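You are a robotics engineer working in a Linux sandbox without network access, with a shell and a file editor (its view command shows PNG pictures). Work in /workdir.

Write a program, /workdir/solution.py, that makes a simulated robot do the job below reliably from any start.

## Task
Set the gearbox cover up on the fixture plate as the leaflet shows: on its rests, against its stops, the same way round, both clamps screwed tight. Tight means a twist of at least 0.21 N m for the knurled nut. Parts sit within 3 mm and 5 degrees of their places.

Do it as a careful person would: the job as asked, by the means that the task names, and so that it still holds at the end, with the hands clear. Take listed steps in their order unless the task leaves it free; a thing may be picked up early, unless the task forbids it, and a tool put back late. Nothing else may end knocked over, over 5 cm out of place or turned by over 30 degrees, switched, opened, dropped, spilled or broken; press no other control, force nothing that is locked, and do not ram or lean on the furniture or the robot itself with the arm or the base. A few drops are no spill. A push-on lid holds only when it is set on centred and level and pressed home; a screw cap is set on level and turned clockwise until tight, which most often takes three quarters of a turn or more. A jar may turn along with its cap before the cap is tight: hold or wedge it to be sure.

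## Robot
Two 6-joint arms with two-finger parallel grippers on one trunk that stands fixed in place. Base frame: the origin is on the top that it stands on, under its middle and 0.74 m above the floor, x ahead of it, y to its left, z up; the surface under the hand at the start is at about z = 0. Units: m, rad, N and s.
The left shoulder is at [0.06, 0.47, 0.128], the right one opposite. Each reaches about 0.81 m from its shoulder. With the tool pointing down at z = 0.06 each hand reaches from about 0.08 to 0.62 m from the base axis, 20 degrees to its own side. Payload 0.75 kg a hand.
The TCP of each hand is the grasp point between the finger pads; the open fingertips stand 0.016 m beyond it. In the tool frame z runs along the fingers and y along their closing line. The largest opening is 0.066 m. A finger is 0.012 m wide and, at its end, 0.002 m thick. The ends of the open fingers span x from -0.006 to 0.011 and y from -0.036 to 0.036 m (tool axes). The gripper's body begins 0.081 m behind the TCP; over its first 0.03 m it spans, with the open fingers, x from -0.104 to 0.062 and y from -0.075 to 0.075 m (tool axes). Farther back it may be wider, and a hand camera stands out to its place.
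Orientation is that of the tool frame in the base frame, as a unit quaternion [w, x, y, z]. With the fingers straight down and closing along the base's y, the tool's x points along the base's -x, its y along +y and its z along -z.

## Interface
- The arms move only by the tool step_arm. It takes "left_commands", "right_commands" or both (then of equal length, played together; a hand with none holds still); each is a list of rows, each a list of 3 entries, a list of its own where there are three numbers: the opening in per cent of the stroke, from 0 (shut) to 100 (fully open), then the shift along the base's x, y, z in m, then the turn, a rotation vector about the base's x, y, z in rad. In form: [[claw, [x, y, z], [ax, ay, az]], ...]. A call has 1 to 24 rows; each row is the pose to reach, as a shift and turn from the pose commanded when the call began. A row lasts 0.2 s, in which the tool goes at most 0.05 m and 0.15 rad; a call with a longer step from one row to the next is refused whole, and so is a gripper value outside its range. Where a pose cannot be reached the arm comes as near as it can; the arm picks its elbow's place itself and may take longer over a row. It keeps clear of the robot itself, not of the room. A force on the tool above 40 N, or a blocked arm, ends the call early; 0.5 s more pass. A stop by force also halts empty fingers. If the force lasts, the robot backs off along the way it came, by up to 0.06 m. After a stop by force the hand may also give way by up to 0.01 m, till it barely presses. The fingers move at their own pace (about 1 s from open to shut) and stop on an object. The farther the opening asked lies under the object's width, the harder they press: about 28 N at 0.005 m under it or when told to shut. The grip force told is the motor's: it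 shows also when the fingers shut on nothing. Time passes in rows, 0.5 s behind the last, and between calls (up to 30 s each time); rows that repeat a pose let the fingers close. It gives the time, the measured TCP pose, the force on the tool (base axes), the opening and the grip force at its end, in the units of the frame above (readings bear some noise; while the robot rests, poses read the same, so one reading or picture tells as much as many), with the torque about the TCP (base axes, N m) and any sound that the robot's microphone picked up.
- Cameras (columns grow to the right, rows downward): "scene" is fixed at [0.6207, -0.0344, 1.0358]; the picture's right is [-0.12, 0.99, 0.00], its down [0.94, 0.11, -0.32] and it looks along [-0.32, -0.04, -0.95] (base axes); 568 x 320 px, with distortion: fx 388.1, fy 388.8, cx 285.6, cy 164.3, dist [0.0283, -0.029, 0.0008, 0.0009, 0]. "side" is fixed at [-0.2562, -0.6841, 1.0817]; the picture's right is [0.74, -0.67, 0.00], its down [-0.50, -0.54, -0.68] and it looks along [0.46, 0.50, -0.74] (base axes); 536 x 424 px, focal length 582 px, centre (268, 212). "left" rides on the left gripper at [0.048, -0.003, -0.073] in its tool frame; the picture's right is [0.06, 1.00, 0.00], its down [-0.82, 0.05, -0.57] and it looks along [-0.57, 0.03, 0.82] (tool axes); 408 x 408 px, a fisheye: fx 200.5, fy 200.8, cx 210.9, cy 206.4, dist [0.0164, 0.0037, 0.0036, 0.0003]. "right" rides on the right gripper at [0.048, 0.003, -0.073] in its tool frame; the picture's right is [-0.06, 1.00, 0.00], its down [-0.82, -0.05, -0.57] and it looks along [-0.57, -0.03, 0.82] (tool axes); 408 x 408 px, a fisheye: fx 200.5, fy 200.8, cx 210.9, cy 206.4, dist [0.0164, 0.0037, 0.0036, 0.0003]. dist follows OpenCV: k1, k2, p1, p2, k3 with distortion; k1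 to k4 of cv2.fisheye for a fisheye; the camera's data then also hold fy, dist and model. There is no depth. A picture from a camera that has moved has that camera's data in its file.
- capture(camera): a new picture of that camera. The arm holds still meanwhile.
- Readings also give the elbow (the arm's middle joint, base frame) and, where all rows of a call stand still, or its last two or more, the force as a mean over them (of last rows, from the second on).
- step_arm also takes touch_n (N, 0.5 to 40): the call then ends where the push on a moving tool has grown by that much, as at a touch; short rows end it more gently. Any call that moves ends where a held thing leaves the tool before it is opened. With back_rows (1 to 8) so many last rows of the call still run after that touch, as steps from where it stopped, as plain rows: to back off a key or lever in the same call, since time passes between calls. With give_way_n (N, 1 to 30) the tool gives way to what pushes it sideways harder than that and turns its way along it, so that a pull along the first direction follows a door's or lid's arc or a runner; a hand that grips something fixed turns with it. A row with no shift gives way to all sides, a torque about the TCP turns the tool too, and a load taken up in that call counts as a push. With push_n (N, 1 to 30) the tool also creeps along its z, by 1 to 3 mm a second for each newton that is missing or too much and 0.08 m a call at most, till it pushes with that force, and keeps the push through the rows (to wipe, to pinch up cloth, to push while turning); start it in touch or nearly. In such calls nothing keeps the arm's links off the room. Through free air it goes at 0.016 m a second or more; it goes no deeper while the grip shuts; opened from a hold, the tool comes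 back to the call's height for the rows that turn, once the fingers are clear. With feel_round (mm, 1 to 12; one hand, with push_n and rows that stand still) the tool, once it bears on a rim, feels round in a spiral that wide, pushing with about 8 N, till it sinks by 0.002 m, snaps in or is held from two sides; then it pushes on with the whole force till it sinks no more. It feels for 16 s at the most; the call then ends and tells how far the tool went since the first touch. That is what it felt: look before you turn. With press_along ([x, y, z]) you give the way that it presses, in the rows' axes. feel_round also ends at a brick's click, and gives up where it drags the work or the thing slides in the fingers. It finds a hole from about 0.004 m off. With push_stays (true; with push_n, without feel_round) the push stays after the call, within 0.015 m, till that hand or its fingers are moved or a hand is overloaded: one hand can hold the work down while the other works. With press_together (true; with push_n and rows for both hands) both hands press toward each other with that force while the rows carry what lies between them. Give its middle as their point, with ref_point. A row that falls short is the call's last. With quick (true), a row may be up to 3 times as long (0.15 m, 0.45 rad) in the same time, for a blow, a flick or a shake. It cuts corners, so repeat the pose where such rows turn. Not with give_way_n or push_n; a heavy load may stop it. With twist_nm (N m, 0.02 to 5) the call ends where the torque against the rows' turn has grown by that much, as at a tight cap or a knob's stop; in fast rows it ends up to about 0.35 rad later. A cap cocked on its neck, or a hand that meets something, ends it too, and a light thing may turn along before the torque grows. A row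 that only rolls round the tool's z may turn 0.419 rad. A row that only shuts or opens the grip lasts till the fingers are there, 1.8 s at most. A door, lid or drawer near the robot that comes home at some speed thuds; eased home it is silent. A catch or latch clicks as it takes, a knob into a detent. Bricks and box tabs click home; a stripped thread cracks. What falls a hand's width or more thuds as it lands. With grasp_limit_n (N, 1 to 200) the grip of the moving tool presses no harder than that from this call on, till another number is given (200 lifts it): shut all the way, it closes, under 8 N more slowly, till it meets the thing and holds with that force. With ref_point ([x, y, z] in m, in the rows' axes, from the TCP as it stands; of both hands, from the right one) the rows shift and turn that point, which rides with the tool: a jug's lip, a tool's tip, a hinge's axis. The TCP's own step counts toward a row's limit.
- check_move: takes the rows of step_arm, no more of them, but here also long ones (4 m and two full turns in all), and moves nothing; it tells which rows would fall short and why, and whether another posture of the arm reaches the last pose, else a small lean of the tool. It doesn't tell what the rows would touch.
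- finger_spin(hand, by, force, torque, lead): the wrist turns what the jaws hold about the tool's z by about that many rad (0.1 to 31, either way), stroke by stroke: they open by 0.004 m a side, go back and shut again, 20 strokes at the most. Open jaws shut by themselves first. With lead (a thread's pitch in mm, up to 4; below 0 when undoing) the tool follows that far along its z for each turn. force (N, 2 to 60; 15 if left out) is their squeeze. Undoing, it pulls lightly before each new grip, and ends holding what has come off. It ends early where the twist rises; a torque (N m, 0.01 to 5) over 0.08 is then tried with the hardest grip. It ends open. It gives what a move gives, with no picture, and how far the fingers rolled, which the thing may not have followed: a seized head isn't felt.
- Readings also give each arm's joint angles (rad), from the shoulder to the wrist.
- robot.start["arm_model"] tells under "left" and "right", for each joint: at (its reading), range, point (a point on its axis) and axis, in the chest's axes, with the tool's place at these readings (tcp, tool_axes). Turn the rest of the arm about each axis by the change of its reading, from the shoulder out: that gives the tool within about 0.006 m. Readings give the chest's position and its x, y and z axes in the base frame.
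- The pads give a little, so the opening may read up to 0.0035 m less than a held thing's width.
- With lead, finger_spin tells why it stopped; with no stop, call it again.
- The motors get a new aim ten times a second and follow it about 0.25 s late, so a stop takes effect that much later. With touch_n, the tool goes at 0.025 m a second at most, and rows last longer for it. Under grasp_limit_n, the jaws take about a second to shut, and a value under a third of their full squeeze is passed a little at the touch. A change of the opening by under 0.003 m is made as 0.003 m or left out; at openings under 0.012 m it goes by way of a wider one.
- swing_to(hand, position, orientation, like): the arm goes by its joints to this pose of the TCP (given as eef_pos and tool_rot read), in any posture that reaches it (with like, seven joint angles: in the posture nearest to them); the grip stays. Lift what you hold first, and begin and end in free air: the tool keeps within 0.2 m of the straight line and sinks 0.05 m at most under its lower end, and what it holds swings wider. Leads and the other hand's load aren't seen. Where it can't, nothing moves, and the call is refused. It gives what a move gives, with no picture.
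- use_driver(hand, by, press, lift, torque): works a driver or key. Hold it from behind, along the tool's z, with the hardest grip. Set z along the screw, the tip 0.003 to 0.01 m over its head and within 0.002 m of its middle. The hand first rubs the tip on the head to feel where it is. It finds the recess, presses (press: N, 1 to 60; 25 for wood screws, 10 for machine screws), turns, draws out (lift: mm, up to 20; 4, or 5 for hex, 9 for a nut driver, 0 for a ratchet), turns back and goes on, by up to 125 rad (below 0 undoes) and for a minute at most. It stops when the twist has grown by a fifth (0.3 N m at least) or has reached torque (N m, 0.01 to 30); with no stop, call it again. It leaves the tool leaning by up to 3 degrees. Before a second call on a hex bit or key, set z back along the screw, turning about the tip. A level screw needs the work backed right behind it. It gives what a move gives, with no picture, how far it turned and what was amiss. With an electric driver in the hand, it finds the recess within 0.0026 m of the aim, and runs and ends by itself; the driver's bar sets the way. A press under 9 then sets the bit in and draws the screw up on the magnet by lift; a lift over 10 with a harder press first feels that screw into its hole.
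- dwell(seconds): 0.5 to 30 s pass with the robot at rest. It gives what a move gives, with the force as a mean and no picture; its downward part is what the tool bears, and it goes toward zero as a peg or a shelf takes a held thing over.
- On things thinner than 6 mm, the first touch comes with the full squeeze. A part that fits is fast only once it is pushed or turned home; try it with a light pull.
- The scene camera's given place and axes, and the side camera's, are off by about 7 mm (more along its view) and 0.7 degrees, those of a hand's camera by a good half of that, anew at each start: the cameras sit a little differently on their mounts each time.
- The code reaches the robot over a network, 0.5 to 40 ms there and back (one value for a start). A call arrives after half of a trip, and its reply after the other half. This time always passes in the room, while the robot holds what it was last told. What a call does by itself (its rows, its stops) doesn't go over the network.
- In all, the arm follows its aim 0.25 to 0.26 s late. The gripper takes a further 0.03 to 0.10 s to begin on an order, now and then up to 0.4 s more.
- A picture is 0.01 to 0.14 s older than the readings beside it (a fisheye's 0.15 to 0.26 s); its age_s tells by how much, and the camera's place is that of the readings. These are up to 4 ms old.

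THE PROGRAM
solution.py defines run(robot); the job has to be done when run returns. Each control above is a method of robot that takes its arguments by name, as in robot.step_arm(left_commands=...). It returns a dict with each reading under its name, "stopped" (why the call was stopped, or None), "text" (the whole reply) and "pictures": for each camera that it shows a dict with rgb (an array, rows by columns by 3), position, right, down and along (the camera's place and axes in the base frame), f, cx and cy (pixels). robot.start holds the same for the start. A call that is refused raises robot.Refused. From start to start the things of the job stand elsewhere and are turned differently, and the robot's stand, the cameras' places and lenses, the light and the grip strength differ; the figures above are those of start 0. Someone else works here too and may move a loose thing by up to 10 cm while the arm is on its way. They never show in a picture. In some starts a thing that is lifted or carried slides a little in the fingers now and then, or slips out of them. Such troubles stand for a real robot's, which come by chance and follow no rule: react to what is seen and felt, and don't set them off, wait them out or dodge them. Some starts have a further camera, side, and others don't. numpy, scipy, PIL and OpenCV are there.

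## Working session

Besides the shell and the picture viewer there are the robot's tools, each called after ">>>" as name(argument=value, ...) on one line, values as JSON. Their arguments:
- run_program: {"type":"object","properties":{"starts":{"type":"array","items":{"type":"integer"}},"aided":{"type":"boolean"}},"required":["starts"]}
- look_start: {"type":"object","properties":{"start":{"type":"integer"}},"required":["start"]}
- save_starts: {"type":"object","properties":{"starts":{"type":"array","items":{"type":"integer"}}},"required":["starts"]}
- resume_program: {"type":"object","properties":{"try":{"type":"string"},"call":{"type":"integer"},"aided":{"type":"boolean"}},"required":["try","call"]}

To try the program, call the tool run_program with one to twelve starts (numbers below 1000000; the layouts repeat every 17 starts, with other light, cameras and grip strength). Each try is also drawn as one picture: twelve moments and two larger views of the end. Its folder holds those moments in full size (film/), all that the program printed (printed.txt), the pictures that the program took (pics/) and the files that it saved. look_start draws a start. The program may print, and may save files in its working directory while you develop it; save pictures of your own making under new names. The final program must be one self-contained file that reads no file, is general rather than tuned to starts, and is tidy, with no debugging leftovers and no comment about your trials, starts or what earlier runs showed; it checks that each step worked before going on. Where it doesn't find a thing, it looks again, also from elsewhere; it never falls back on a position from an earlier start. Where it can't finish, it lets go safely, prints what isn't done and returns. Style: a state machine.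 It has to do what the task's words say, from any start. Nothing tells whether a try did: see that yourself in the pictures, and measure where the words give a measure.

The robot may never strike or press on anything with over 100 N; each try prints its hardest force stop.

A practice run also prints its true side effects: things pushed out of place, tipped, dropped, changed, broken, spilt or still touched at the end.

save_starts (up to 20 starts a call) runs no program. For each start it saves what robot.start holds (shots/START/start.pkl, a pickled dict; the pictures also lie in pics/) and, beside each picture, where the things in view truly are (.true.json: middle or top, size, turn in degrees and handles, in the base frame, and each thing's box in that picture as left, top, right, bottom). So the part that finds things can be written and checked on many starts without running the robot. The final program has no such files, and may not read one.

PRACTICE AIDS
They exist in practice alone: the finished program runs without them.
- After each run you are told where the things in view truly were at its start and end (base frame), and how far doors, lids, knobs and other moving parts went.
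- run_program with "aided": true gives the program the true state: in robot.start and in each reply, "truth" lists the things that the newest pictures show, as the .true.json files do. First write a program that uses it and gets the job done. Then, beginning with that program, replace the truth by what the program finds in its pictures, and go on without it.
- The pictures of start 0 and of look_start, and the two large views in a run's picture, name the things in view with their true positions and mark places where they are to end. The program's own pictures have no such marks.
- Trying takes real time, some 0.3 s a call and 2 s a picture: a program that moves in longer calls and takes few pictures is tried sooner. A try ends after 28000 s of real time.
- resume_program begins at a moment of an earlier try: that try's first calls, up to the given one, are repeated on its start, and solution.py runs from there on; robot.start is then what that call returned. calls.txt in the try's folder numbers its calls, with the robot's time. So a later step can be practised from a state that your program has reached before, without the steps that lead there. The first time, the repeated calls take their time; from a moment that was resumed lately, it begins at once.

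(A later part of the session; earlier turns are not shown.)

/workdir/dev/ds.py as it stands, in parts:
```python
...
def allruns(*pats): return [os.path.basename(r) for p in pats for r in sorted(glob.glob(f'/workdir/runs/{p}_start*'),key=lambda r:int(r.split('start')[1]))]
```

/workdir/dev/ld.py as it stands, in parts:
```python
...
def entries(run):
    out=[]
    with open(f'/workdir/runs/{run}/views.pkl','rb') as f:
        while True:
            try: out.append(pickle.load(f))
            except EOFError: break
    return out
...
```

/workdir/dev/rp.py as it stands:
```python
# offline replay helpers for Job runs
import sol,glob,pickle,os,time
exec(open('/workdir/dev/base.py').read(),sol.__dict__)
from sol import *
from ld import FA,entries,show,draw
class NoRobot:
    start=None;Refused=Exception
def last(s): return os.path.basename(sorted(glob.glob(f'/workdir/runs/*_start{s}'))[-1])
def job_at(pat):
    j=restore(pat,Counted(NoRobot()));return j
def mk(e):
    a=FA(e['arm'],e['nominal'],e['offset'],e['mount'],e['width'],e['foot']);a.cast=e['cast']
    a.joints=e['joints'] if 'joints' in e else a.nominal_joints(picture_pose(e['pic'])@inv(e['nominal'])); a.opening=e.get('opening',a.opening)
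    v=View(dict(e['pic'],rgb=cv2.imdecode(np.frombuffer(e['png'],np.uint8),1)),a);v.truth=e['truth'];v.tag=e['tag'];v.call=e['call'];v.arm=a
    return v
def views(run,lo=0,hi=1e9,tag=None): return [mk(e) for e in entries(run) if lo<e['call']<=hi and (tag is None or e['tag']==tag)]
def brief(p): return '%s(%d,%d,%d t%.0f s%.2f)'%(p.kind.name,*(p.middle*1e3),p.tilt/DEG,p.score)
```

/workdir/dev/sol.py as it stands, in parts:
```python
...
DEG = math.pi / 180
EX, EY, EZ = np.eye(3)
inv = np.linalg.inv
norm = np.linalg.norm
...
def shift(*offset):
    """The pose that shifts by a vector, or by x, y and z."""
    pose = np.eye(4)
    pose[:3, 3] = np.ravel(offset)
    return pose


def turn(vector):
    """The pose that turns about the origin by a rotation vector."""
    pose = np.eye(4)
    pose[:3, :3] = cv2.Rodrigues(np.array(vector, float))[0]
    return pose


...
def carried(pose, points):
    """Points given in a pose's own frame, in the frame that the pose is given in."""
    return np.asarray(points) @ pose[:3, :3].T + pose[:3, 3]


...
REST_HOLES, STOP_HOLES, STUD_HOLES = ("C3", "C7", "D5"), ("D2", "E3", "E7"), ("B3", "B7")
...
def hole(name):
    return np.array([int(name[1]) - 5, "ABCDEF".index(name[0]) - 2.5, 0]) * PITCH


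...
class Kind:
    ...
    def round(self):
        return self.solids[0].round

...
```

View /workdir/runs/035_start67/film.png

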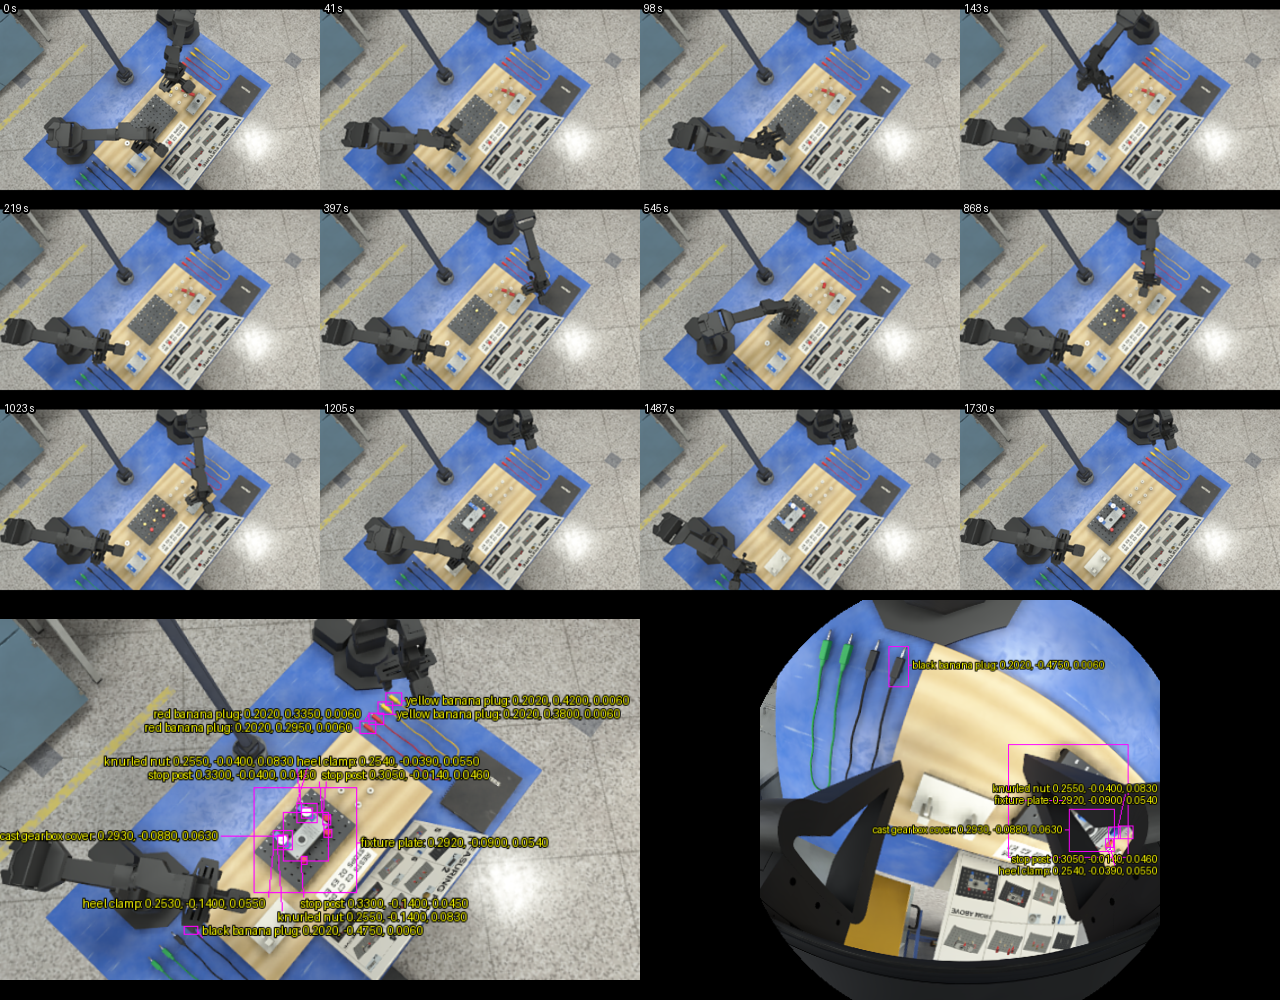

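```bash
cd /workdir && ls runs/035_start67 runs/034_start58 && ls runs/035_start67/pics | tail -4 && ls runs/034_start58/pics | tail -4 && head -40 runs/035_start67/calls.txt | cut -c1-160
```

```text
runs/034_start58:
calls.txt
cp_0000_CALIBRATE.pkl
cp_0049_SURVEY.pkl
cp_0092_CHOOSE.pkl
cp_0092_INSPECT.pkl
cp_0100_PICK.pkl
cp_0109_CARRY.pkl
cp_0109_PUT.pkl
cp_0120_CHECK.pkl
cp_0122_CHOOSE.pkl
cp_0122_INSPECT.pkl
cp_0129_PICK.pkl
cp_0144_CARRY.pkl
cp_0144_PUT.pkl
cp_0158_CHECK.pkl
cp_0160_CHOOSE.pkl
cp_0160_PICK.pkl
cp_0175_CARRY.pkl
cp_0175_PUT.pkl
cp_0190_CHECK.pkl
cp_0192_CHOOSE.pkl
cp_0192_INSPECT.pkl
cp_0200_PICK.pkl
cp_0210_CARRY.pkl
cp_0210_PUT.pkl
cp_0227_CHECK.pkl
cp_0229_CHOOSE.pkl
cp_0229_INSPECT.pkl
cp_0239_PICK.pkl
cp_0254_CARRY.pkl
cp_0254_PUT.pkl
cp_0264_CHECK.pkl
cp_0266_CHOOSE.pkl
cp_0266_INSPECT.pkl
cp_0274_PICK.pkl
cp_0282_CARRY.pkl
cp_0282_PUT.pkl
cp_0299_CHECK.pkl
cp_0301_CHOOSE.pkl
cp_0301_INSPECT.pkl
cp_0308_PICK.pkl
cp_0316_CARRY.pkl
cp_0316_PUT.pkl
cp_0331_CHECK.pkl
cp_0333_CHOOSE.pkl
cp_0333_PICK.pkl
cp_0343_CARRY.pkl
cp_0343_PUT.pkl
cp_0356_CHECK.pkl
cp_0358_CHOOSE.pkl
cp_0358_INSPECT.pkl
cp_0367_PICK.pkl
cp_0379_CARRY.pkl
cp_0379_PUT.pkl
cp_0390_CHECK.pkl
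cp_0392_CHOOSE.pkl
cp_0392_PICK.pkl
cp_0407_CARRY.pkl
cp_0407_PUT.pkl
cp_0420_CHECK.pkl
cp_0422_CHOOSE.pkl
cp_0422_INSPECT.pkl
cp_0429_PICK.pkl
cp_0440_CARRY.pkl
cp_0440_PUT.pkl
cp_0456_CHECK.pkl
cp_0458_CHOOSE.pkl
cp_0458_INSPECT.pkl
cp_0465_PICK.pkl
cp_0475_CARRY.pkl
cp_0475_PUT.pkl
cp_0494_CHECK.pkl
cp_0496_CHOOSE.pkl
cp_0496_INSPECT.pkl
cp_0502_PICK.pkl
cp_0516_CARRY.pkl
cp_0516_PUT.pkl
cp_0527_CHECK.pkl
cp_0529_CHOOSE.pkl
cp_0529_TIGHTEN.pkl
cp_0611_CHOOSE.pkl
cp_0611_INSPECT.pkl
cp_0617_PICK.pkl
cp_0625_CARRY.pkl
cp_0625_PUT.pkl
cp_0641_CHECK.pkl
cp_0643_CHOOSE.pkl
cp_0643_TIGHTEN.pkl
cp_0731_CHOOSE.pkl
cp_0731_FINISH.pkl
film
film.png
log.txt
pics
printed.txt
replies.txt
solution.py
views.pkl

runs/035_start67:
calls.txt
film
film.png
pics
printed.txt
solution.py
826_right.json
826_right.png
828_right.json
828_right.png
784_right.json
784_right.png
786_right.json
786_right.png
1 0.8 s swing_to
2 1.5 s swing_to
3 1.5 s capture
4 6.3 s step_arm
5 11.8 s step_arm
6 17.1 s step_arm
7 20.3 s step_arm
8 20.3 s capture
9 25.7 s step_arm
10 25.7 s capture
11 31.1 s step_arm
12 32.6 s step_arm
13 32.6 s capture
14 35.8 s step_arm
15 35.8 s capture
16 41.2 s step_arm
17 43.1 s step_arm
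18 43.1 s capture
19 48.5 s step_arm
20 49.3 s step_arm
21 49.3 s capture
22 50.1 s swing_to
23 50.9 s swing_to
24 50.9 s capture
25 55.9 s step_arm
26 57.6 s step_arm
27 57.6 s capture
28 63.0 s step_arm
29 63.7 s step_arm
30 63.7 s capture
31 69.1 s step_arm
32 70.7 s step_arm
33 70.7 s capture
34 73.6 s step_arm
35 73.6 s capture
36 79.0 s step_arm
37 81.5 s step_arm
38 81.6 s capture
39 87.0 s step_arm
40 87.7 s step_arm
```

```bash
cd /workdir && cat src/e_parts.py && cat dev/ds.py | head -80
```

```text
# ----------------------------------------------------------------------------------------------
# The things on the table. Each part's z points up when it is fitted. A pin's frame lies under its
# head, that of all else in the underside; cover and clamps are fitted with the plate's axes.
# ----------------------------------------------------------------------------------------------

@dataclass(eq=False)
class Kind:
    name: str
    colour: str
    solids: list                                # the main body comes first
    marks: list = field(default_factory=list)   # further edges that show: holes and spots
    spacing: float = 2.5 * MM                   # of the points in its outline
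    count: int = 1
    entry: float = 0.0                          # how high over its seat it meets what guides it there
    play: float = 0.5 * MM                      # how far off it may be there
    sag: float = 0.0                            # how far a hand sinks under its weight
    knurled: bool = False                       # whether the main body's wall has ribs along z

    @cached_property
    def skin(self):
        return np.vstack([solid.skin(2 * self.spacing) for solid in self.solids])

    @property
    def round(self):
        return self.solids[0].round

    @property
    def middle(self):
        return self.solids[0].pose[:3, 3]


def circle(diameter, z, at=(0, 0)):
    return cylinder(diameter, (z, z), at)


PEG = 10 * MM
REST = Kind("rest", "brass", [cylinder(15.5, (0, 16)), cylinder(6, (-10, 0))], count=3, entry=PEG)
STOP = Kind("stop", "red", [cylinder(18.2, (0, 32)), cylinder(6, (-10, 0))], count=3, entry=PEG)
COVER = Kind("cover", "grey", [box((-64.7, 64.7), (-27, 27), (0, 18)), cylinder(31, (18, 26), at=(17, 0))],
             [circle(19, 26, at=(17, 0))] + [circle(6, 18, at=(x, y)) for x in (-58.5, 58.5) for y in (-21, 21)],
             spacing=4 * MM, entry=45 * MM, play=1.1 * MM, sag=13 * MM)
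CLAMP = Kind("clamp", "blue", [box((-9, 9), (-29.5, 26), (34, 42)), box((-9, 9), (-29.5, -20), (0, 34))],
             [circle(9, 42)], spacing=3 * MM, count=2, entry=27 * MM)
TOE_DOWN = -36.5 * DEG * EX   # how a clamp tips over where nothing bears its toe
NUT = Kind("nut", "steel", [cylinder(27.2, (5, 15)), cylinder(14, (0, 5))], [circle(8.4, 15), circle(8.4, 0)],
           count=2, entry=19 * MM, knurled=True)
THREAD_LENGTH = 7.5 * MM   # a nut drops over the stud's plain tip to this height over its seat
PINS = (REST, STOP)
PART_KINDS = (COVER, CLAMP, STOP, REST, NUT)   # the easiest to recognise come first

BOARD = Kind("board", "wood", [box((-160, 160), (-350, 350), (0, 12))]
             + [cylinder(18, (12, 23), at=(x, y)) for x in (-45, 20) for y in (175, 230, 285)], spacing=8 * MM)
HOLDER = Kind("clamp holder", "grey", [box((-40, 40), (-65, 65), (0, 8))]
              + [cylinder(6, (8, 48), at=(0, y)) for y in (-40, 40)]
              + [box((12, 26), (y - 9, y + 9), (8, 42)) for y in (-40, 40)], spacing=5 * MM)
HELD_CLAMPS = np.array([[0, -40, 46], [0, 40, 46]]) * MM   # the middles of clamps on the holder
LEAFLET_LEAN = turn(EY * 28 * DEG)
LEAFLET = Kind("leaflet", "grey", [box((0, 1), (-210, 210), (0, 292)).placed(LEAFLET_LEAN)], spacing=10 * MM)
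STUD_LENGTH = 61 * MM
PLATE = Kind("plate", "grey", [box((-122, 122), (-84, 84), (-22, 0))]
             + [cylinder(7, (0, STUD_LENGTH / MM), hole(name)[:2] / MM) for name in STUD_HOLES])


@dataclass(eq=False)
class Thing:
    kind: Kind
    pose: np.ndarray
    score: float = 0.0        # how well it matched the pictures
    confirmed: bool = False   # by a look from close by

    @property
    def middle(self):
        return carried(self.pose, self.kind.middle)

    @property
    def tilt(self):
        return angle_between(self.pose[:3, 2], EZ)

    @property
    def solids(self):
        return [solid.placed(self.pose) for solid in self.kind.solids]

    @property
    def flipped(self):
        """A round part with its head in the same place, but the other way up."""
        return Thing(self.kind, self.pose @ shift(2 * self.kind.middle) @ turn(EX * math.pi))

    def matches(self, other, distance=2.5 * MM, angle=4 * DEG):
        """Whether two things are alike, and in the same place and attitude."""
        turned = (angle_between(self.pose[:3, 2], other.pose[:3, 2]) if self.kind.round
                  else norm(difference(self.pose, other.pose)[3:]))
        return self.kind is other.kind and norm(self.middle - other.middle) < distance and turned < angle

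    def overlaps(self, other):
        return min(self.solids[0].distance(other.middle), other.solids[0].distance(self.middle)) < 3 * MM


# dataset of surveys / inspections
from rp import *
def cps(run): return sorted((int(os.path.basename(f).split('_')[1]),os.path.basename(f)[8:-4],f.split('runs/')[1]) for f in sorted(glob.glob(f'/workdir/runs/{run}/cp_*.pkl'),key=os.path.getmtime))
def episodes(run,state,most=99):
    C=[(int(os.path.basename(f).split('_')[1]),os.path.basename(f)[8:-4],f.split('runs/')[1]) for f in sorted(glob.glob(f'/workdir/runs/{run}/cp_*.pkl'))]
    E=entries(run); n=0
    for k,(c,name,f) in enumerate(C):
        if name!=state: continue
        later=[x for x in C if x[0]>c]
        if not later: continue
        es=[e for e in E if c<e['call']<=later[0][0] and e['tag']==state]
        if not es: continue
        j=job_at(f); a=job_at(later[0][2]); w=j.world
        if not hasattr(w,'anchor'): w.anchor=w.plate
        if not hasattr(j,'lost'): j.lost=False
        if w.board is None: w.board,w.holder,w.furniture,w.anchor=a.world.board,a.world.holder,a.world.furniture,w.plate
        if w.board is None or not hasattr(j,'frame'): continue
        T={}
        for e in es:
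            for t in e['truth']:
                if t['name'] in NAMES: T[(t['name'],)+tuple(np.round(np.array(t['centre'])/.006))]=t
        truth=[]
        for t in T.values():
            p=carried(j.frame,t['centre'])
            if not any(k_ is NAMES[t['name']] and norm(p-q)<.006 for k_,q,_ in truth): truth.append((NAMES[t['name']],p,t['tilt']))
        yield c,j,es,truth
        n+=1
        if n>=most: return
def allruns(*pats): return [os.path.basename(r) for p in pats for r in sorted(glob.glob(f'/workdir/runs/{p}_start*'),key=lambda r:int(r.split('start')[1]))]
```

```bash
cd /workdir/dev && cat > t90.py <<'E'
import sys
from ds import *
for run in allruns(*sys.argv[1:]):
    E=entries(run); last={}
    for e in E:
        for t in e['truth'] or []:
            if t['name'] in NAMES:
                key=(t['name'],)+tuple(np.round(np.array(t['centre'])[:2]/.0125).astype(int))
                last[key]=(e['call'],t)
    mx=max(c for c,_ in last.values())
    out=[]
    for key,(c,t) in sorted(last.items()):
        if c>mx-130 and t['centre'][2]>0.034: out.append(f"{NAMES[t['name']].name}:{t['centre'][2]*1000:.1f}/{t['tilt']}")
    print(run,' '.join(out))
print(t)
E
python t90.py 034 029 2>&1 | cut -c1-260
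```

```text
034_start58 cover:63.0/0 clamp:55.0/0 clamp:55.0/1 nut:83.0/0 nut:83.0/0 rest:37.0/0 rest:37.0/0 rest:37.0/0 stop:45.0/2 stop:45.0/2 stop:45.0/0
034_start59 cover:63.0/0 clamp:55.0/0 clamp:55.0/0 nut:83.0/0 nut:83.0/0 rest:37.0/0 rest:37.0/0 rest:37.0/0 stop:46.0/5 stop:45.0/0 stop:45.0/0
034_start61 cover:63.0/0 cover:63.0/0 clamp:55.0/0 clamp:55.0/0 nut:35.0/0 nut:83.0/0 nut:83.0/0 rest:37.0/0 rest:37.0/0 rest:37.0/0 stop:46.0/5 stop:45.0/0 stop:45.0/1
034_start62 cover:63.0/0 clamp:55.0/0 clamp:55.0/0 nut:83.0/0 nut:83.0/0 rest:37.0/0 rest:37.0/0 rest:37.0/0 stop:45.0/2 stop:45.0/0 stop:45.0/0
034_start63 cover:63.0/0 cover:63.0/0 clamp:55.0/1 clamp:55.0/0 nut:83.0/0 nut:83.0/0 rest:37.0/0 rest:37.0/0 rest:37.0/0 stop:46.0/5 stop:45.0/0 stop:45.0/2
034_start64 cover:63.0/0 clamp:55.0/0 clamp:55.0/1 nut:83.0/0 nut:83.0/0 rest:37.0/0 rest:37.0/0 rest:37.0/0 stop:45.0/0 stop:45.0/1 stop:46.0/5
034_start65 cover:63.0/0 clamp:55.0/0 clamp:55.0/0 nut:83.0/0 nut:83.0/0 rest:37.0/0 rest:37.0/0 rest:37.0/0 stop:45.0/3 stop:45.0/0 stop:45.0/0
034_start66 cover:63.0/0 clamp:55.0/0 clamp:55.0/0 nut:83.0/0 nut:83.0/0 rest:37.0/0 rest:37.0/0 rest:37.0/0 stop:45.0/3 stop:45.0/0 stop:45.0/0
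029_start43 cover:63.0/0 clamp:55.0/0 clamp:55.0/0 nut:83.0/0 nut:83.0/0 rest:37.0/0 rest:37.0/0 rest:37.0/0 stop:46.0/3 stop:45.0/0 stop:45.0/0
029_start51 cover:63.0/0 clamp:55.0/0 clamp:55.0/0 nut:42.0/180 nut:83.0/0 rest:37.0/0 rest:37.0/0 rest:37.0/0 stop:45.0/3 stop:45.0/0 stop:46.0/4
029_start52 cover:63.0/0 clamp:55.0/0 clamp:55.0/0 nut:83.0/0 nut:83.0/0 rest:37.0/0 rest:37.0/0 rest:37.0/0 stop:46.0/5 stop:45.0/0 stop:45.0/0
029_start53 cover:63.0/0 clamp:55.0/0 clamp:55.0/0 nut:83.0/180 nut:83.0/0 rest:37.0/0 rest:37.0/0 rest:37.0/0 stop:46.0/5 stop:45.0/0 stop:45.0/0
029_start55 cover:63.0/0 clamp:55.0/0 clamp:55.0/0 nut:83.0/0 rest:37.0/0 rest:37.0/0 rest:37.0/0 stop:46.0/5 stop:45.0/3 stop:45.0/0
029_start56 cover:63.0/0 clamp:55.0/0 clamp:55.0/0 nut:36.0/1 nut:83.0/0 nut:83.0/0 rest:37.0/0 rest:37.0/0 rest:37.0/0 stop:45.0/0 stop:45.0/0 stop:45.0/0 stop:45.0/0
029_start57 cover:63.0/0 clamp:55.0/0 clamp:55.0/0 nut:83.0/0 nut:83.0/0 rest:37.0/0 rest:37.0/0 rest:37.0/0 stop:45.0/0 stop:45.0/3 stop:45.0/0
029_start60 cover:63.0/0 clamp:55.0/0 clamp:55.0/0 nut:83.0/0 nut:83.0/0 rest:37.0/0 rest:37.0/0 rest:37.0/0 stop:46.0/5 stop:45.0/0 stop:45.0/0
{'name': 'stop post', 'centre': [0.477, -0.061, 0.033], 'size': [0.019, 0.019, 0.042], 'yaw': -21.0, 'tilt': 1, 'foot_top_z': [0.012, 0.054]}
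```

```bash
cd /workdir/dev && cat rp.py && cat > t91.py <<'E'
import sys
from ds import *
for run in allruns(*sys.argv[1:]):
    E=entries(run); hist=[]; prev=None
    for e in E:
        T=e['truth'] or []
        pl=[t for t in T if t['name']=='fixture plate']
        cv=[t for t in T if 'cover' in t['name']]
        if not pl or not cv or cv[0]['centre'][2]<0.06 or cv[0]['centre'][2]>0.066: continue
        P=shift(pl[0]['centre'])@turn(EZ*pl[0]['yaw']*DEG)
        c=carried(inv(P),cv[0]['centre'])*1000
        if norm(c[:2])>10: continue
        st={}
        for t in T:
            if t['name']=='stop post':
                p=carried(inv(P),t['centre'])
                k=min(STOP_HOLES,key=lambda h:norm(hole(h)[:2]-p[:2])); st[k]=t['tilt']
        s=(round(c[0],1),round(c[1],1),cv[0]['yaw']-pl[0]['yaw'])+tuple(st.get(k,'-') for k in STOP_HOLES)
        if prev is None or any(a!=b and a!='-' for a,b in zip(s,prev)):
            hist.append(f"{e['call']}{e['tag'][:2]}:{s[0]},{s[1]},{s[2]:.0f}|{s[3]}{s[4]}{s[5]}")
            prev=tuple(a if a!='-' or prev is None else b for a,b in zip(s,prev or s))
    print(run,' '.join(hist))
E
python t91.py 034 029 027 2>&1 | cut -c1-260
```

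```text
# offline replay helpers for Job runs
import sol,glob,pickle,os,time
exec(open('/workdir/dev/base.py').read(),sol.__dict__)
from sol import *
from ld import FA,entries,show,draw
class NoRobot:
    start=None;Refused=Exception
def last(s): return os.path.basename(sorted(glob.glob(f'/workdir/runs/*_start{s}'))[-1])
def job_at(pat):
    j=restore(pat,Counted(NoRobot()));return j
def mk(e):
    a=FA(e['arm'],e['nominal'],e['offset'],e['mount'],e['width'],e['foot']);a.cast=e['cast']
    a.joints=e['joints'] if 'joints' in e else a.nominal_joints(picture_pose(e['pic'])@inv(e['nominal'])); a.opening=e.get('opening',a.opening)
    v=View(dict(e['pic'],rgb=cv2.imdecode(np.frombuffer(e['png'],np.uint8),1)),a);v.truth=e['truth'];v.tag=e['tag'];v.call=e['call'];v.arm=a
    return v
def views(run,lo=0,hi=1e9,tag=None): return [mk(e) for e in entries(run) if lo<e['call']<=hi and (tag is None or e['tag']==tag)]
def brief(p): return '%s(%d,%d,%d t%.0f s%.2f)'%(p.kind.name,*(p.middle*1e3),p.tilt/DEG,p.score)
034_start58 422CH:-2.1,2.9,0|465 453PU:-2.1,1.9,0|455 458CH:-1.1,2.0,0|455 491PU:-1.1,2.0,0|355 609TI:-1.1,2.0,0|252 638PU:-1.1,2.0,0|242 729TI:-1.0,1.0,0|220
034_start59 419CH:-2.0,1.0,-1|540 624TI:-2.0,1.0,-1|430 790TI:-2.0,1.0,0|500
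034_start61 445CH:-2.0,2.0,0|544 471PU:-2.0,2.0,0|543 637TI:-2.0,2.0,0|441 776TI:-2.0,1.0,0|510
034_start62 426CH:-1.0,1.0,0|100 460CH:-1.0,1.0,0|210 483PU:-1.0,1.0,0|200 488CH:-2.0,1.0,0|200 601TI:-1.0,1.0,0|200 708TI:-1.0,0.0,0|200
034_start63 459CH:-3.0,2.0,0|764 517PU:-3.0,2.0,0|654 554PU:-3.0,2.0,0|653 637TI:-2.0,2.0,-1|551 729CH:-2.0,2.0,-1|541 812TI:-2.0,1.0,0|520
034_start64 485CH:-2.7,2.4,0|645 522CH:-2.7,2.4,0|545 588CH:-2.7,2.4,0|544 680TI:-2.9,1.4,0|442 789TI:-2.9,1.4,0|510
034_start65 391CH:-2.0,0.0,-1|300
034_start66 421CH:-2.0,1.0,0|321 476CH:-2.0,1.0,0|420 502PU:-2.0,1.0,0|320 578TI:-2.0,1.0,0|310 676TI:-1.0,1.0,0|300
029_start43 379CH:-2.0,1.0,0|400 577TI:-2.0,1.0,0|300 730TI:-2.0,0.0,0|300
029_start51 398CH:-2.0,2.0,0|362 456CH:-2.0,2.0,0|462 484CH:-2.0,2.0,0|362 572TI:-2.0,1.0,-1|350 623PU:-2.0,1.0,-1|340
029_start52 513CH:-2.0,1.0,0|500 708TI:-2.0,1.0,0|400 829TI:-2.0,0.0,0|500
029_start53 449CH:-3.0,2.0,-1|540 475PU:-3.0,1.0,-1|540 506PU:-3.0,2.0,-1|540 511CH:-3.0,2.0,-1|530 537PU:-3.0,1.0,-1|530 617TI:-2.0,1.0,-1|430 714PU:-2.0,1.0,-1|520 790RE:-2.0,1.0,0|500 1199TI:-2.0,0.0,0|500
029_start55 550CH:-2.6,1.8,0|642 784TI:-2.6,1.8,0|530
029_start56 398CH:-1.2,0.7,-1|010 432CH:-0.2,1.0,-1|020 462CH:-0.2,1.0,-1|010 578TI:-1.2,0.7,-1|010 617PU:-1.2,0.7,-1|000 803TI:-1.2,0.7,0|000
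029_start57 433CH:-1.2,2.8,0|264 464CH:-1.2,2.8,0|254 488PU:-1.2,2.8,0|154 601TI:-0.8,1.8,0|051 712TI:-0.8,1.8,0|030
029_start60 409CH:-2.0,1.0,0|520 435PU:-3.0,1.0,0|520 568TI:-2.0,1.0,0|510 691TI:-2.0,1.0,0|500
027_start6 432CH:-0.8,1.8,0|164 447PI:-0.8,1.8,0|154 465CH:-0.8,1.8,0|153 606TI:-0.8,1.8,0|041 726TI:-0.4,0.9,0|020
027_start16 
027_start19 410CH:-2.0,2.0,-1|440 426PI:-2.0,2.0,-1|430 580TI:-2.0,2.0,-1|320 639CH:-2.0,2.0,0|320 737TI:-2.0,1.0,0|400
027_start37 394CH:-3.0,0.0,-3|550 589TI:-3.0,0.0,-3|440 648CH:-3.0,0.0,-3|430 727TI:-3.0,-1.0,-3|500
027_start38 397CH:-2.6,1.8,0|553 445PI:-1.6,1.5,0|553 457PU:-1.6,1.5,0|543 462CH:-2.6,1.8,0|543 487PU:-1.6,1.5,0|543 579TI:-1.6,1.5,0|441 709TI:-1.9,0.6,0|410
027_start42 376CH:-2.0,2.0,-1|550 557TI:-2.0,2.0,-1|440 613CH:-2.0,1.0,-1|440 692TI:-2.0,1.0,0|520
027_start43 
027_start44 464CH:-2.0,2.0,0|541 496CH:-2.0,2.0,-1|541 588CH:-2.0,2.0,-1|540 722TI:-2.0,1.0,-1|430 757CH:-2.0,1.0,0|430 782PU:-2.0,1.0,0|420 856TI:-2.0,1.0,0|500
027_start46 468CH:-2.0,2.0,0|552 525PU:-2.0,2.0,0|452 530CH:-2.0,2.0,0|552 555PU:-2.0,2.0,0|452 636TI:-2.0,2.0,-1|440 758TI:-2.0,1.0,0|420
027_start47 488CH:-2.7,2.4,0|454 518PU:-2.7,2.4,0|444 538PU:-2.9,1.4,0|443 683TI:-1.9,1.2,0|341 804TI:-1.9,1.2,0|310
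027_start49 433CH:-2.0,2.0,0|633 456PU:-2.0,2.0,0|632 610TI:-2.0,1.0,0|520 726TI:-2.0,1.0,0|500
027_start50 
```

View /workdir/start0/pics/000_side.png

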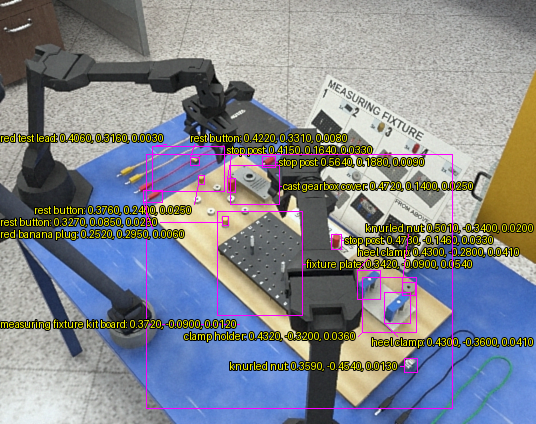

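```bash
cd /workdir && cat src/f_match.py && cat dev/j.py && sed -n 1,200p dev/base.py
```

```text
# ----------------------------------------------------------------------------------------------
# Finding things: their edges, drawn into several views, are matched with the edges seen there
# ----------------------------------------------------------------------------------------------

SIGHT_STEPS = np.array([1, 2.5, 5, 8, 12, 17, 24, 32, 44])[:, None, None] * MM
# How far a thing may well be from where it is supposed: along the base's axes, and about them.
LYING = np.r_[20 * MM, 20 * MM, 2 * MM, [10 * DEG] * 3]
STANDING = np.r_[20 * MM, 20 * MM, 0.8 * MM, 0.02 * DEG, 0.02 * DEG, 30 * DEG]
SETTLED = np.r_[3 * MM, 3 * MM, MM, DEG, DEG, 3 * DEG]
TURNED = np.r_[MM, MM, 0.3 * MM, 0.2 * DEG, 0.2 * DEG, 2 * DEG]
NEARBY = np.r_[2 * MM, 2 * MM, 0.5 * MM, 1.5 * DEG, 1.5 * DEG, 1.5 * DEG]


class Outline:
    """The edges of a thing, or of some of its solids, as a view would show them."""

    def __init__(self, thing, view, solids=None):
        kind, self.view = thing.kind, view
        eye = carried(inv(thing.pose), view.pose[:3, 3])
        edges = [solid.edges(eye, kind.spacing) for solid in solids or kind.solids + kind.marks]
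        points, tangents = map(np.vstack, zip(*edges))
        sharp = np.ones(len(points), bool)   # ribs tell a direction, but no place
        if kind.knurled and not solids:
            ribs = kind.solids[0].wall(eye, 3 * MM)
            points, tangents = np.vstack([points, ribs]), np.vstack([tangents, 0 * ribs + EZ])
            sharp = np.r_[sharp, np.zeros(len(ribs), bool)]
        sight = points + SIGHT_STEPS * unit(eye - points)
        bare = np.min([solid.distance(sight).min(0) for solid in kind.solids], axis=0) > -0.3 * MM
        points, tangents = carried(thing.pose, points[bare]), tangents[bare] @ thing.pose[:3, :3].T
        shown = view.shows(points) if bare.any() else bare[bare]
        self.share = shown.sum() / max(1, len(shown))
        points, tangents, self.sharp = points[shown], tangents[shown], sharp[bare][shown]
        self.pixels = view.project(points)
        # How the pixels move with a shift of the thing, and with a turn about its middle.
        self.slide = (view.project(points[:, None] + MM * np.eye(3)) - self.pixels[:, None]) / MM
        self.normals = unit((tangents[:, None] @ self.slide)[:, 0, ::-1] * [1, -1])
        push = (self.slide @ self.normals[..., None])[..., 0]
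        self.slopes = np.hstack([push, np.cross(points - thing.middle, push)])

    def support(self, shifts):
        """For each shift of the thing, the sum over the points of how clearly an edge runs there."""
        xx, xy, yy = np.moveaxis(sample(self.view.edges, self.pixels + np.tensordot(shifts, self.slide, (1, 1))), -1, 0)
        x, y = self.normals.T
        return (((xx - yy) * (x * x - y * y) + 4 * xy * x * y) / (xx + yy + 0.025 ** 2)).sum(1)

    def offsets(self, reach):
        """How far along its normal the nearest clear edge lies from each point, and its weight."""
        steps = np.arange(-4.5, 4.6, 0.5)
        tones = sample(self.view.tone, self.pixels[:, None] + steps[:, None] * self.normals[:, None])
        change = norm(tones[:, 3:] - tones[:, :-3], axis=2) / sample(self.view.level, self.pixels)[:, None]
        steps = steps[:-3] + 0.75
        before, peak, after = change[:, :-2], change[:, 1:-1], change[:, 2:]
        merit = ((peak >= before) & (peak >= after)) * peak / (peak + 0.1) * np.exp(-0.5 * (steps[1:-1] / reach) ** 2)
        best = np.arange(len(merit)), merit.argmax(1)
        fraction = (after - before)[best] / (2 * (2 * peak - before - after)[best] + 1e-6)
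        weights = merit[best] ** 2 * self.sharp * min(1.0, 25 / (self.sharp.sum() + 1e-6))
        return steps[1:-1][best[1]] + 0.5 * np.clip(fraction, -0.5, 0.5), weights


def outlines(thing, views, solids=None):
    near = [view for view in views if unit(thing.middle - view.pose[:3, 3]) @ view.pose[:3, 2] > 0.1]
    return [outline for outline in (Outline(thing, view, solids) for view in near) if len(outline.pixels) >= 8]


def edge_scores(lines, shifts):
    return sum(line.support(shifts) for line in lines) / sum(len(line.pixels) / line.share ** 0.5 for line in lines)


def colour_share(thing, views):
    """How much of the main body has its kind's colour."""
    body = thing.solids[0]
    points = carried(body.pose, np.array(list(itertools.product((-0.55, 0, 0.55), repeat=3))) * body.half)
    found = np.concatenate([view.colour(thing.kind.colour, view.project(points))[view.shows(points)] for view in views])
    return found.mean() if len(found) else 0.0


def silhouette_fit(thing, views):
    """How much more of its kind's colour there is inside the main body's silhouette than just outside it."""
    body, insides, outsides = thing.solids[0], [], []
    reach = norm(body.half[1:]) + 4 * MM
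    disc, depths = grid((-reach, reach), (-reach, reach), 1.5 * MM).reshape(-1, 3), np.arange(-reach, reach, MM)
    for view in views:
        points = carried(along_axis(view.pose[:3, 3] - thing.middle, thing.middle), disc)
        off = body.distance(points + depths[:, None, None] * unit(view.pose[:3, 3] - points)).min(0)
        colour, shown = view.colour(thing.kind.colour, view.project(points)), view.shows(points)
        insides += list(colour[shown & (off < -MM)])
        outsides += list(colour[shown & (off > MM) & (off < 4 * MM)])
    return np.mean(insides) - np.mean(outsides) if insides and outsides else 0.0


def flip_score(part, views):
    """How clearly the peg or collar shows on the wrong end of a round part, whose head looks alike either way up."""
    lines = outlines(part.flipped, views, part.kind.solids[1:])
    return edge_scores(lines, grid((-MM, 1.1 * MM), (-MM, 1.1 * MM), MM).reshape(-1, 3)).max() if lines else 0.0


def bonus(part, views):
    """What is added to the score of a round part's edges, for a bare top and for a pin's colour."""
    wrong_end = max(flip_score(part, views) - 0.2, 0)
    if part.kind is NUT:
        return -0.7 * wrong_end * math.cos(part.tilt) ** 2
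    return 0.5 * max(silhouette_fit(part, views) - 0.7, -0.25) - 0.4 * wrong_end


def refined(thing, views, freedom, axes=np.eye(3)):
    """Draw a thing onto the nearest edges. Freedom says how far it may well be off along and about the axes."""
    start, kind, score = thing.pose @ shift(thing.kind.middle), thing.kind, 0.0
    both = np.kron(np.eye(2), axes)
    stiffness = both / freedom ** 2 @ both.T
    if kind.round:
        stiffness[3:, 3:] += np.outer(start[:3, 2], start[:3, 2]) / DEG ** 2
    pose = start
    for reach in (2.5, 2, 1.5, 1.2, 1, 1):
        lines = outlines(Thing(kind, pose @ shift(-kind.middle)), views)
        if not lines:
            return Thing(kind, thing.pose)
        offsets, weights = map(np.concatenate, zip(*(line.offsets(reach) for line in lines)))
        slopes, gone, step = np.vstack([line.slopes for line in lines]), difference(start, pose), np.zeros(6)
        for _ in range(3):
            trust = slopes.T * weights / (1 + ((offsets - slopes @ step) / (0.6 * reach)) ** 2)
            step = np.linalg.solve(trust @ slopes + stiffness, trust @ offsets - stiffness @ gone)
        pose, score = displaced(pose, step), edge_scores(lines, step[None, :3])[0]
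    thing = Thing(kind, pose @ shift(-kind.middle))
    thing.score = score * min(1.0, 0.3 + 2 * colour_share(thing, views))
    return thing


def squared(fit, views):
    """A fit, or a clearly better one that is turned a little about the vertical."""
    for angle in () if fit.kind.round else (2, -2, 4, -4):
        pose = shift(fit.middle) @ turn(EZ * angle * DEG) @ shift(-fit.middle) @ fit.pose
        other = refined(Thing(fit.kind, pose), views, TURNED)
        if other.score > fit.score + 0.06:
            return squared(other, views)
    return fit


def matches(kind, poses, views, radius, step, keep=5):
    """The best fits of a thing to views, starting from poses that may be off by a radius on the level."""
    shifts = grid((-radius, radius + 1e-6), (-radius, radius + 1e-6), step).reshape(-1, 3)
    rough = []
    for pose in poses:
        lines = outlines(Thing(kind, pose), views)
        if lines:
            scores = edge_scores(lines, shifts)
            rough.append(Thing(kind, shift(shifts[scores.argmax()]) @ pose, scores.max()))
    rough.sort(key=lambda thing: -thing.score)
    return [refined(thing, views, STANDING if abs(thing.pose[2, 2]) > 0.999 else LYING) for thing in rough[:keep]]


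def attitudes(kind):
    """The ways in which a part may lie."""
    def all_round(count, *tilts):
        return [turn(EZ * 2 * math.pi * k / count) @ turn(tilt) for tilt in tilts for k in range(count)]

    if kind is COVER:
        return all_round(48, 0 * EY)
    if kind is CLAMP:
        return all_round(24, TOE_DOWN, 90 * DEG * EX, *np.outer((0, 90, -90, 180), DEG * EY))
    tilts = (36, 58, 90, 130) if kind is NUT else (72, 90, 108)
    return all_round(1, 0 * EY, 180 * DEG * EY) + all_round(16, *np.outer(tilts, DEG * EY))


def resting_pose(kind, attitude, place, floor):
    """A part in an attitude on a floor, with its middle over a place."""
    middle = carried(attitude, kind.middle)
    return shift(*place[:2] - middle[:2], floor - carried(attitude, kind.skin)[:, 2].min()) @ attitude


def resting_poses(kind, place, floors):
    return [resting_pose(kind, attitude, place, floor) for attitude in attitudes(kind) for floor in floors
            if not (kind is CLAMP and attitude[2, 2] > 0.99 and floor < BOARD_TOP + MM)]


def sought(thing, views):
    """The best fit of a thing within a few millimetres of where it is supposed."""
    offsets = grid((-2.5 * MM, 3 * MM), (-2.5 * MM, 3 * MM), 2.5 * MM).reshape(-1, 3)
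    fits = [refined(Thing(thing.kind, shift(offset) @ thing.pose), views, SETTLED) for offset in offsets]
    return squared(max(fits, key=lambda fit: fit.score - 15 * norm(fit.middle - thing.middle)), views)


def colour_map(views, colour, ground):
    """How much a level grid of points shows a colour, as a mean over the views that see them."""
    total, weight = np.zeros((2,) + ground.shape[:2], np.float32)
    for view in views:
        pixels, distance = view.project(ground), norm(ground - view.pose[:3, 3], axis=2)
        trust = sample(view.free, pixels) * (distance < 0.42) * (0.25 / distance) ** 3
        total += trust * view.colour(colour, pixels)
        weight += trust
    return total / (weight + 0.3)


def footprint_kernels(kind, spacing):
    """Filters that answer to a part's main body seen from above, against its surroundings."""
    body = Solid(np.eye(4), kind.solids[0].half, kind.round)
    reach = math.ceil((norm(body.half) + 9 * MM) / spacing) * spacing
    cells = grid((-reach, reach + 1e-6), (-reach, reach + 1e-6), spacing)
    for attitude in attitudes(kind):
        if attitude[2, 2] > -0.01 and attitude[0, 1] <= 0:
            off = np.min([body.placed(attitude).distance(cells + z * MM * EZ) for z in (-6, -3, 0, 3, 6)], axis=0)
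            inside, around = off < -MM, (off > 2 * MM) & (off < 9 * MM)
            yield (inside / inside.sum() - around / around.sum()).astype(np.float32)


def colour_spots(kind, views, region):
    """Places where the views agree on a patch of a part's colour and shape, each with its clearness."""
    ground, kernels = grid(*region[:2], 2 * MM), list(footprint_kernels(kind, 2 * MM))
    heights = np.arange(10 * MM, region[2][1], 12 * MM)
    maps = [colour_map(views, kind.colour, ground + height * EZ) for height in heights]
    layers = [np.max([cv2.filter2D(shown, -1, kernel) for kernel in kernels], axis=0) for shown in maps]
    best, span = np.max(layers, axis=0), 2 * round(max(kind.solids[0].half) / (2.5 * MM)) + 1
    peaks = (best == cv2.dilate(best, np.ones((span, span)))) & (best > 0.15)
    spots = ground[peaks] + heights[np.argmax(layers, axis=0)[peaks], None] * EZ
    return sorted(zip(spots, best[peaks]), key=lambda entry: -entry[1])


# ---- dev runner ----
RESUME=None; UNTIL=None; VERBOSE=1
def say(*a):
    with open('log.txt','a') as f: print(*a,file=f)
def terr(job,th):
    if not TRUTH or not hasattr(job,'frame'): return ''
    T=[t for t in TRUTH if NAMES.get(t['name']) is th.kind]
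    if not T: return '?'
    c=carried(inv(job.frame),centre(th)); t=min(T,key=lambda t:norm(c-t['centre']))
    return 'err%s t%.0f/%d'%(mm(c-t['centre']),th.tilt/DEG,t['tilt'])
def brief(p): return '%s(%d,%d,%d t%.0f s%.2f)'%(p.kind.name,*(p.middle*1e3),p.tilt/DEG,p.score)
def wrap(cls,name,after):
    f=getattr(cls,name)
    def g(self,*a,**k):
        n=CALLS[0]; r=f(self,*a,**k); m=after(self,r,*a,**k)
        if m is not None: say('    #%d+%d'%(n,CALLS[0]-n),name,m)
        return r
    setattr(cls,name,g)
wrap(Arm,'settle',lambda s,r,p,*a,**k:mmd(difference(s.pose,p)))
wrap(Arm,'grip',lambda s,r,o,**k:'%s %.0f -> %.1f %s'%(s.name,o*1e3,s.width*1e3,r or ''))
wrap(Job,'lower',lambda s,r,arm,seat,h:'aim %.0f at %s F %s'%(h*1e3,mmd(difference(seat,arm.pose)),arm.reading('contact_force')))
_ml=Job.measure_load
def _measure(s,**k):
    g=s.load.grasp.pose; v=_ml(s,**k); m=shift(s.load.kind.middle)
    say('    #%d in hand'%CALLS[0],mm((inv(s.load.grasp.pose)@m)[:3,3]),'change',mmd(difference(inv(g)@m,inv(s.load.grasp.pose)@m)),terr(s,s.load.part)); return v
Job.measure_load=_measure
_so=sought
def sought(part,views):
    s=_so(part,views); say('    #%d sought %.2f'%(CALLS[0],s.score),mm(s.middle-part.middle),'tilt %.1f'%(s.tilt/DEG),'' if s.kind.round else 'yaw %.1f'%(difference(part.pose,s.pose)[5]/DEG)); return s
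_ip=Job.in_place
def _inp(seen,target):
    r=_ip(seen,target); say('    #%d in place'%CALLS[0],r,'%.2f'%seen.score,mm(seen.middle-target.middle),'tilt %.1f'%(seen.tilt/DEG),'' if seen.kind.round else 'yaw %.1f'%(difference(target.pose,seen.pose)[5]/DEG)); return r
Job.in_place=staticmethod(_inp)
def run(robot):
    robot=Counted(robot)
    if RESUME:
        job=restore(RESUME,robot); job.state=State[job.state]; job.visits=Counter({State[k]:v for k,v in getattr(job,'visits',{}).items()}); job.baffled=getattr(job,'baffled',False)
    else: job=Job(robot)
    while job.state is not State.DONE:
        state,visits=job.state,job.visits; job.state=state.name; job.visits={k.name:v for k,v in visits.items()}; job.setbacks=visits[State.RECOVER]; checkpoint(job,state.name); job.state,job.visits=state,visits; TAG[0]=state.name
        if UNTIL and UNTIL(job): break
        n=CALLS[0]; t=time.process_time(); sb=job.setbacks; job.step(); m=''
        if state is State.CALIBRATE and 'truth' in robot.start and robot.start['truth']:
            job.frame=job.world.plate@inv(true_plate(true_things(robot))); m=mmd(untwist(job.frame))
        if state is State.SURVEY: m=' '.join(map(brief,job.world.loose))
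        if state in(State.CHOOSE,State.INSPECT,State.CARRY) and job.site and job.part:
            w=job.way; d=lambda st:st.arm.name[0].upper()+'%.0f'%(st.grasp.slant/DEG)
            m='%s <- %s %s'%(job.site.name,brief(job.part),w and w.put and '%s>%s %s %.1f'%(d(w.take),d(w.put),'site' if w.target is job.site else 'stage%s'%mm(w.target.middle),w.cost))+(' '+terr(job,job.part) if state is State.INSPECT else '')
        say('#%d %s%s %.0fs cpu t=%.0f'%(n,state.name,' SETBACK' if job.state is State.RECOVER else '',time.process_time()-t,job.link.readings['clock']),m)
wrap(Arm,'feel_round',lambda s,r:'')
wrap(Arm,'roll',lambda s,r,a,p,**k:'%.2f %s w%.1f %s'%(s.joints[5],(r or '')[:60],s.width*1e3,mm(s.pose[:3,3])) if k else None)
_mp=World.move_plate
def _move(s,pose):
    old=s.plate; _mp(s,pose); say('    #%d plate'%CALLS[0],[mmd(difference(old,s.plate))[k] for k in (0,1,5)])
World.move_plate=_move

_du=Job.draw_up
def _draw(arm):
    r=_du(arm); say('    #%d draw_up %.2f q6 %.2f w%.1f grip %.0f'%(CALLS[0],r,arm.joints[5],arm.width*1e3,arm.reading('gripper_force'))); return r
Job.draw_up=staticmethod(_draw)
# ---- development aids ----
import pickle, time, sys, os, glob, types
np.set_printoptions(precision=2,suppress=True,linewidth=170)
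NAMES={'rest button':REST,'stop post':STOP,'cast gearbox cover':COVER,'heel clamp':CLAMP,'knurled nut':NUT}
CENTRES={REST:(0,0,3),STOP:(0,0,11),COVER:(0,0,13),CLAMP:(0,-2,21),NUT:(0,0,7.5)}
LOG=[]; TRUTH=[]; TAG=['']; CALLS=[0]
def mmd(d): return np.round(np.asarray(d)*([1e3]*3+[1/DEG]*3),1).tolist()
def mm(d): return np.round(np.asarray(d)*1e3,1).tolist()
class Counted:
    def __init__(s,robot): s._r=robot; s.start=robot.start; s.Refused=robot.Refused
    def __getattr__(s,n):
        f=getattr(s._r,n)
        def g(**k):
            CALLS[0]+=1; r=f(**k)
            with open('replies.txt','a') as o: o.write('#%d %s %s\n   %s\n'%(CALLS[0],n,{a:(b if 'commands' not in a else '%d rows claw %.0f to %s'%(len(b),b[-1][0],mmd(np.r_[b[-1][1],b[-1][2]]))) for a,b in k.items()},'' if n=='capture' else r['text'].replace('\n',' | ')))
            return r
        return g
def _look(self):
    r=self.link.robot.capture(camera=self.name); p=r['pictures'][self.name]; v=View(p,self)
    v.truth=r.get('truth') or []; v.index=len(LOG); TRUTH[:]=v.truth
    e=dict(pic={k:x for k,x in p.items() if k!='rgb'},png=cv2.imencode('.png',p['rgb'])[1].tobytes(),arm=self.name,width=self.width,offset=self.offset.copy(),foot=self.foot.copy(),mount=self.mount.copy(),nominal=self.nominal_mount,truth=v.truth,tag=TAG[0],cast=self.cast.copy(),call=CALLS[0],joints=v.joints,opening=self.opening)
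    LOG.append(CALLS[0])
    with open('views.pkl','ab') as f: pickle.dump(e,f)
    return v
Arm.look=_look
def true_part(t,frame=np.eye(4)):
    k=NAMES[t['name']]
    return Thing(k,frame@shift(t['centre'])@turn(EZ*t['yaw']*DEG)@turn(EX*t['tilt']*DEG)@shift(-np.array(CENTRES[k])*MM))
def centre(th): return carried(th.pose,np.array(CENTRES[th.kind])*MM)
def true_things(robot):
    out=[]
    for t in robot.start['truth']:
        if not any(t['name']==o['name'] and t['centre']==o['centre'] for o in out): out.append(t)
    return out
def true_plate(T):
    t=[t for t in T if t['name']=='fixture plate'][0]
    return shift(*t['centre'][:2],PLATE_TOP)@turn(EZ*t['yaw']*DEG)
G=globals()
class _P(pickle.Pickler):
    def persistent_id(s,o):
        if isinstance(o,Counted): return ('robot',)
        if isinstance(o,Kind): return ('g',[k for k,v in G.items() if v is o][0])
        if isinstance(o,type) and G.get(o.__name__) is o and o.__module__==Arm.__module__: return ('g',o.__name__)
        if isinstance(o,types.MethodType): return ('m',o.__self__,o.__name__)
    def reducer_override(s,o):
        if isinstance(o,type): return NotImplemented
        if G.get(type(o).__name__) is type(o) and type(o).__module__==Arm.__module__ and not isinstance(o,Exception):
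            d=dict(o.__dict__)
            if isinstance(o,Link): d['readings']=None
            return (object.__new__,(type(o),),d)
        return NotImplemented
def checkpoint(obj,name=''):
    with open('cp_%04d_%s.pkl'%(CALLS[0],name),'wb') as f: _P(f).dump((CALLS[0],obj))
def restore(path,robot):
    class U(pickle.Unpickler):
        def persistent_load(s,p): return robot if p[0]=='robot' else G[p[1]] if p[0]=='g' else getattr(p[1],p[2])
    CALLS[0],obj=U(open(glob.glob('/workdir/runs/'+path)[0],'rb')).load()
    obj.link.readings=robot.start
    if hasattr(obj,'world') and not hasattr(obj.world,'doubts'): obj.world.doubts={}
    return obj
```

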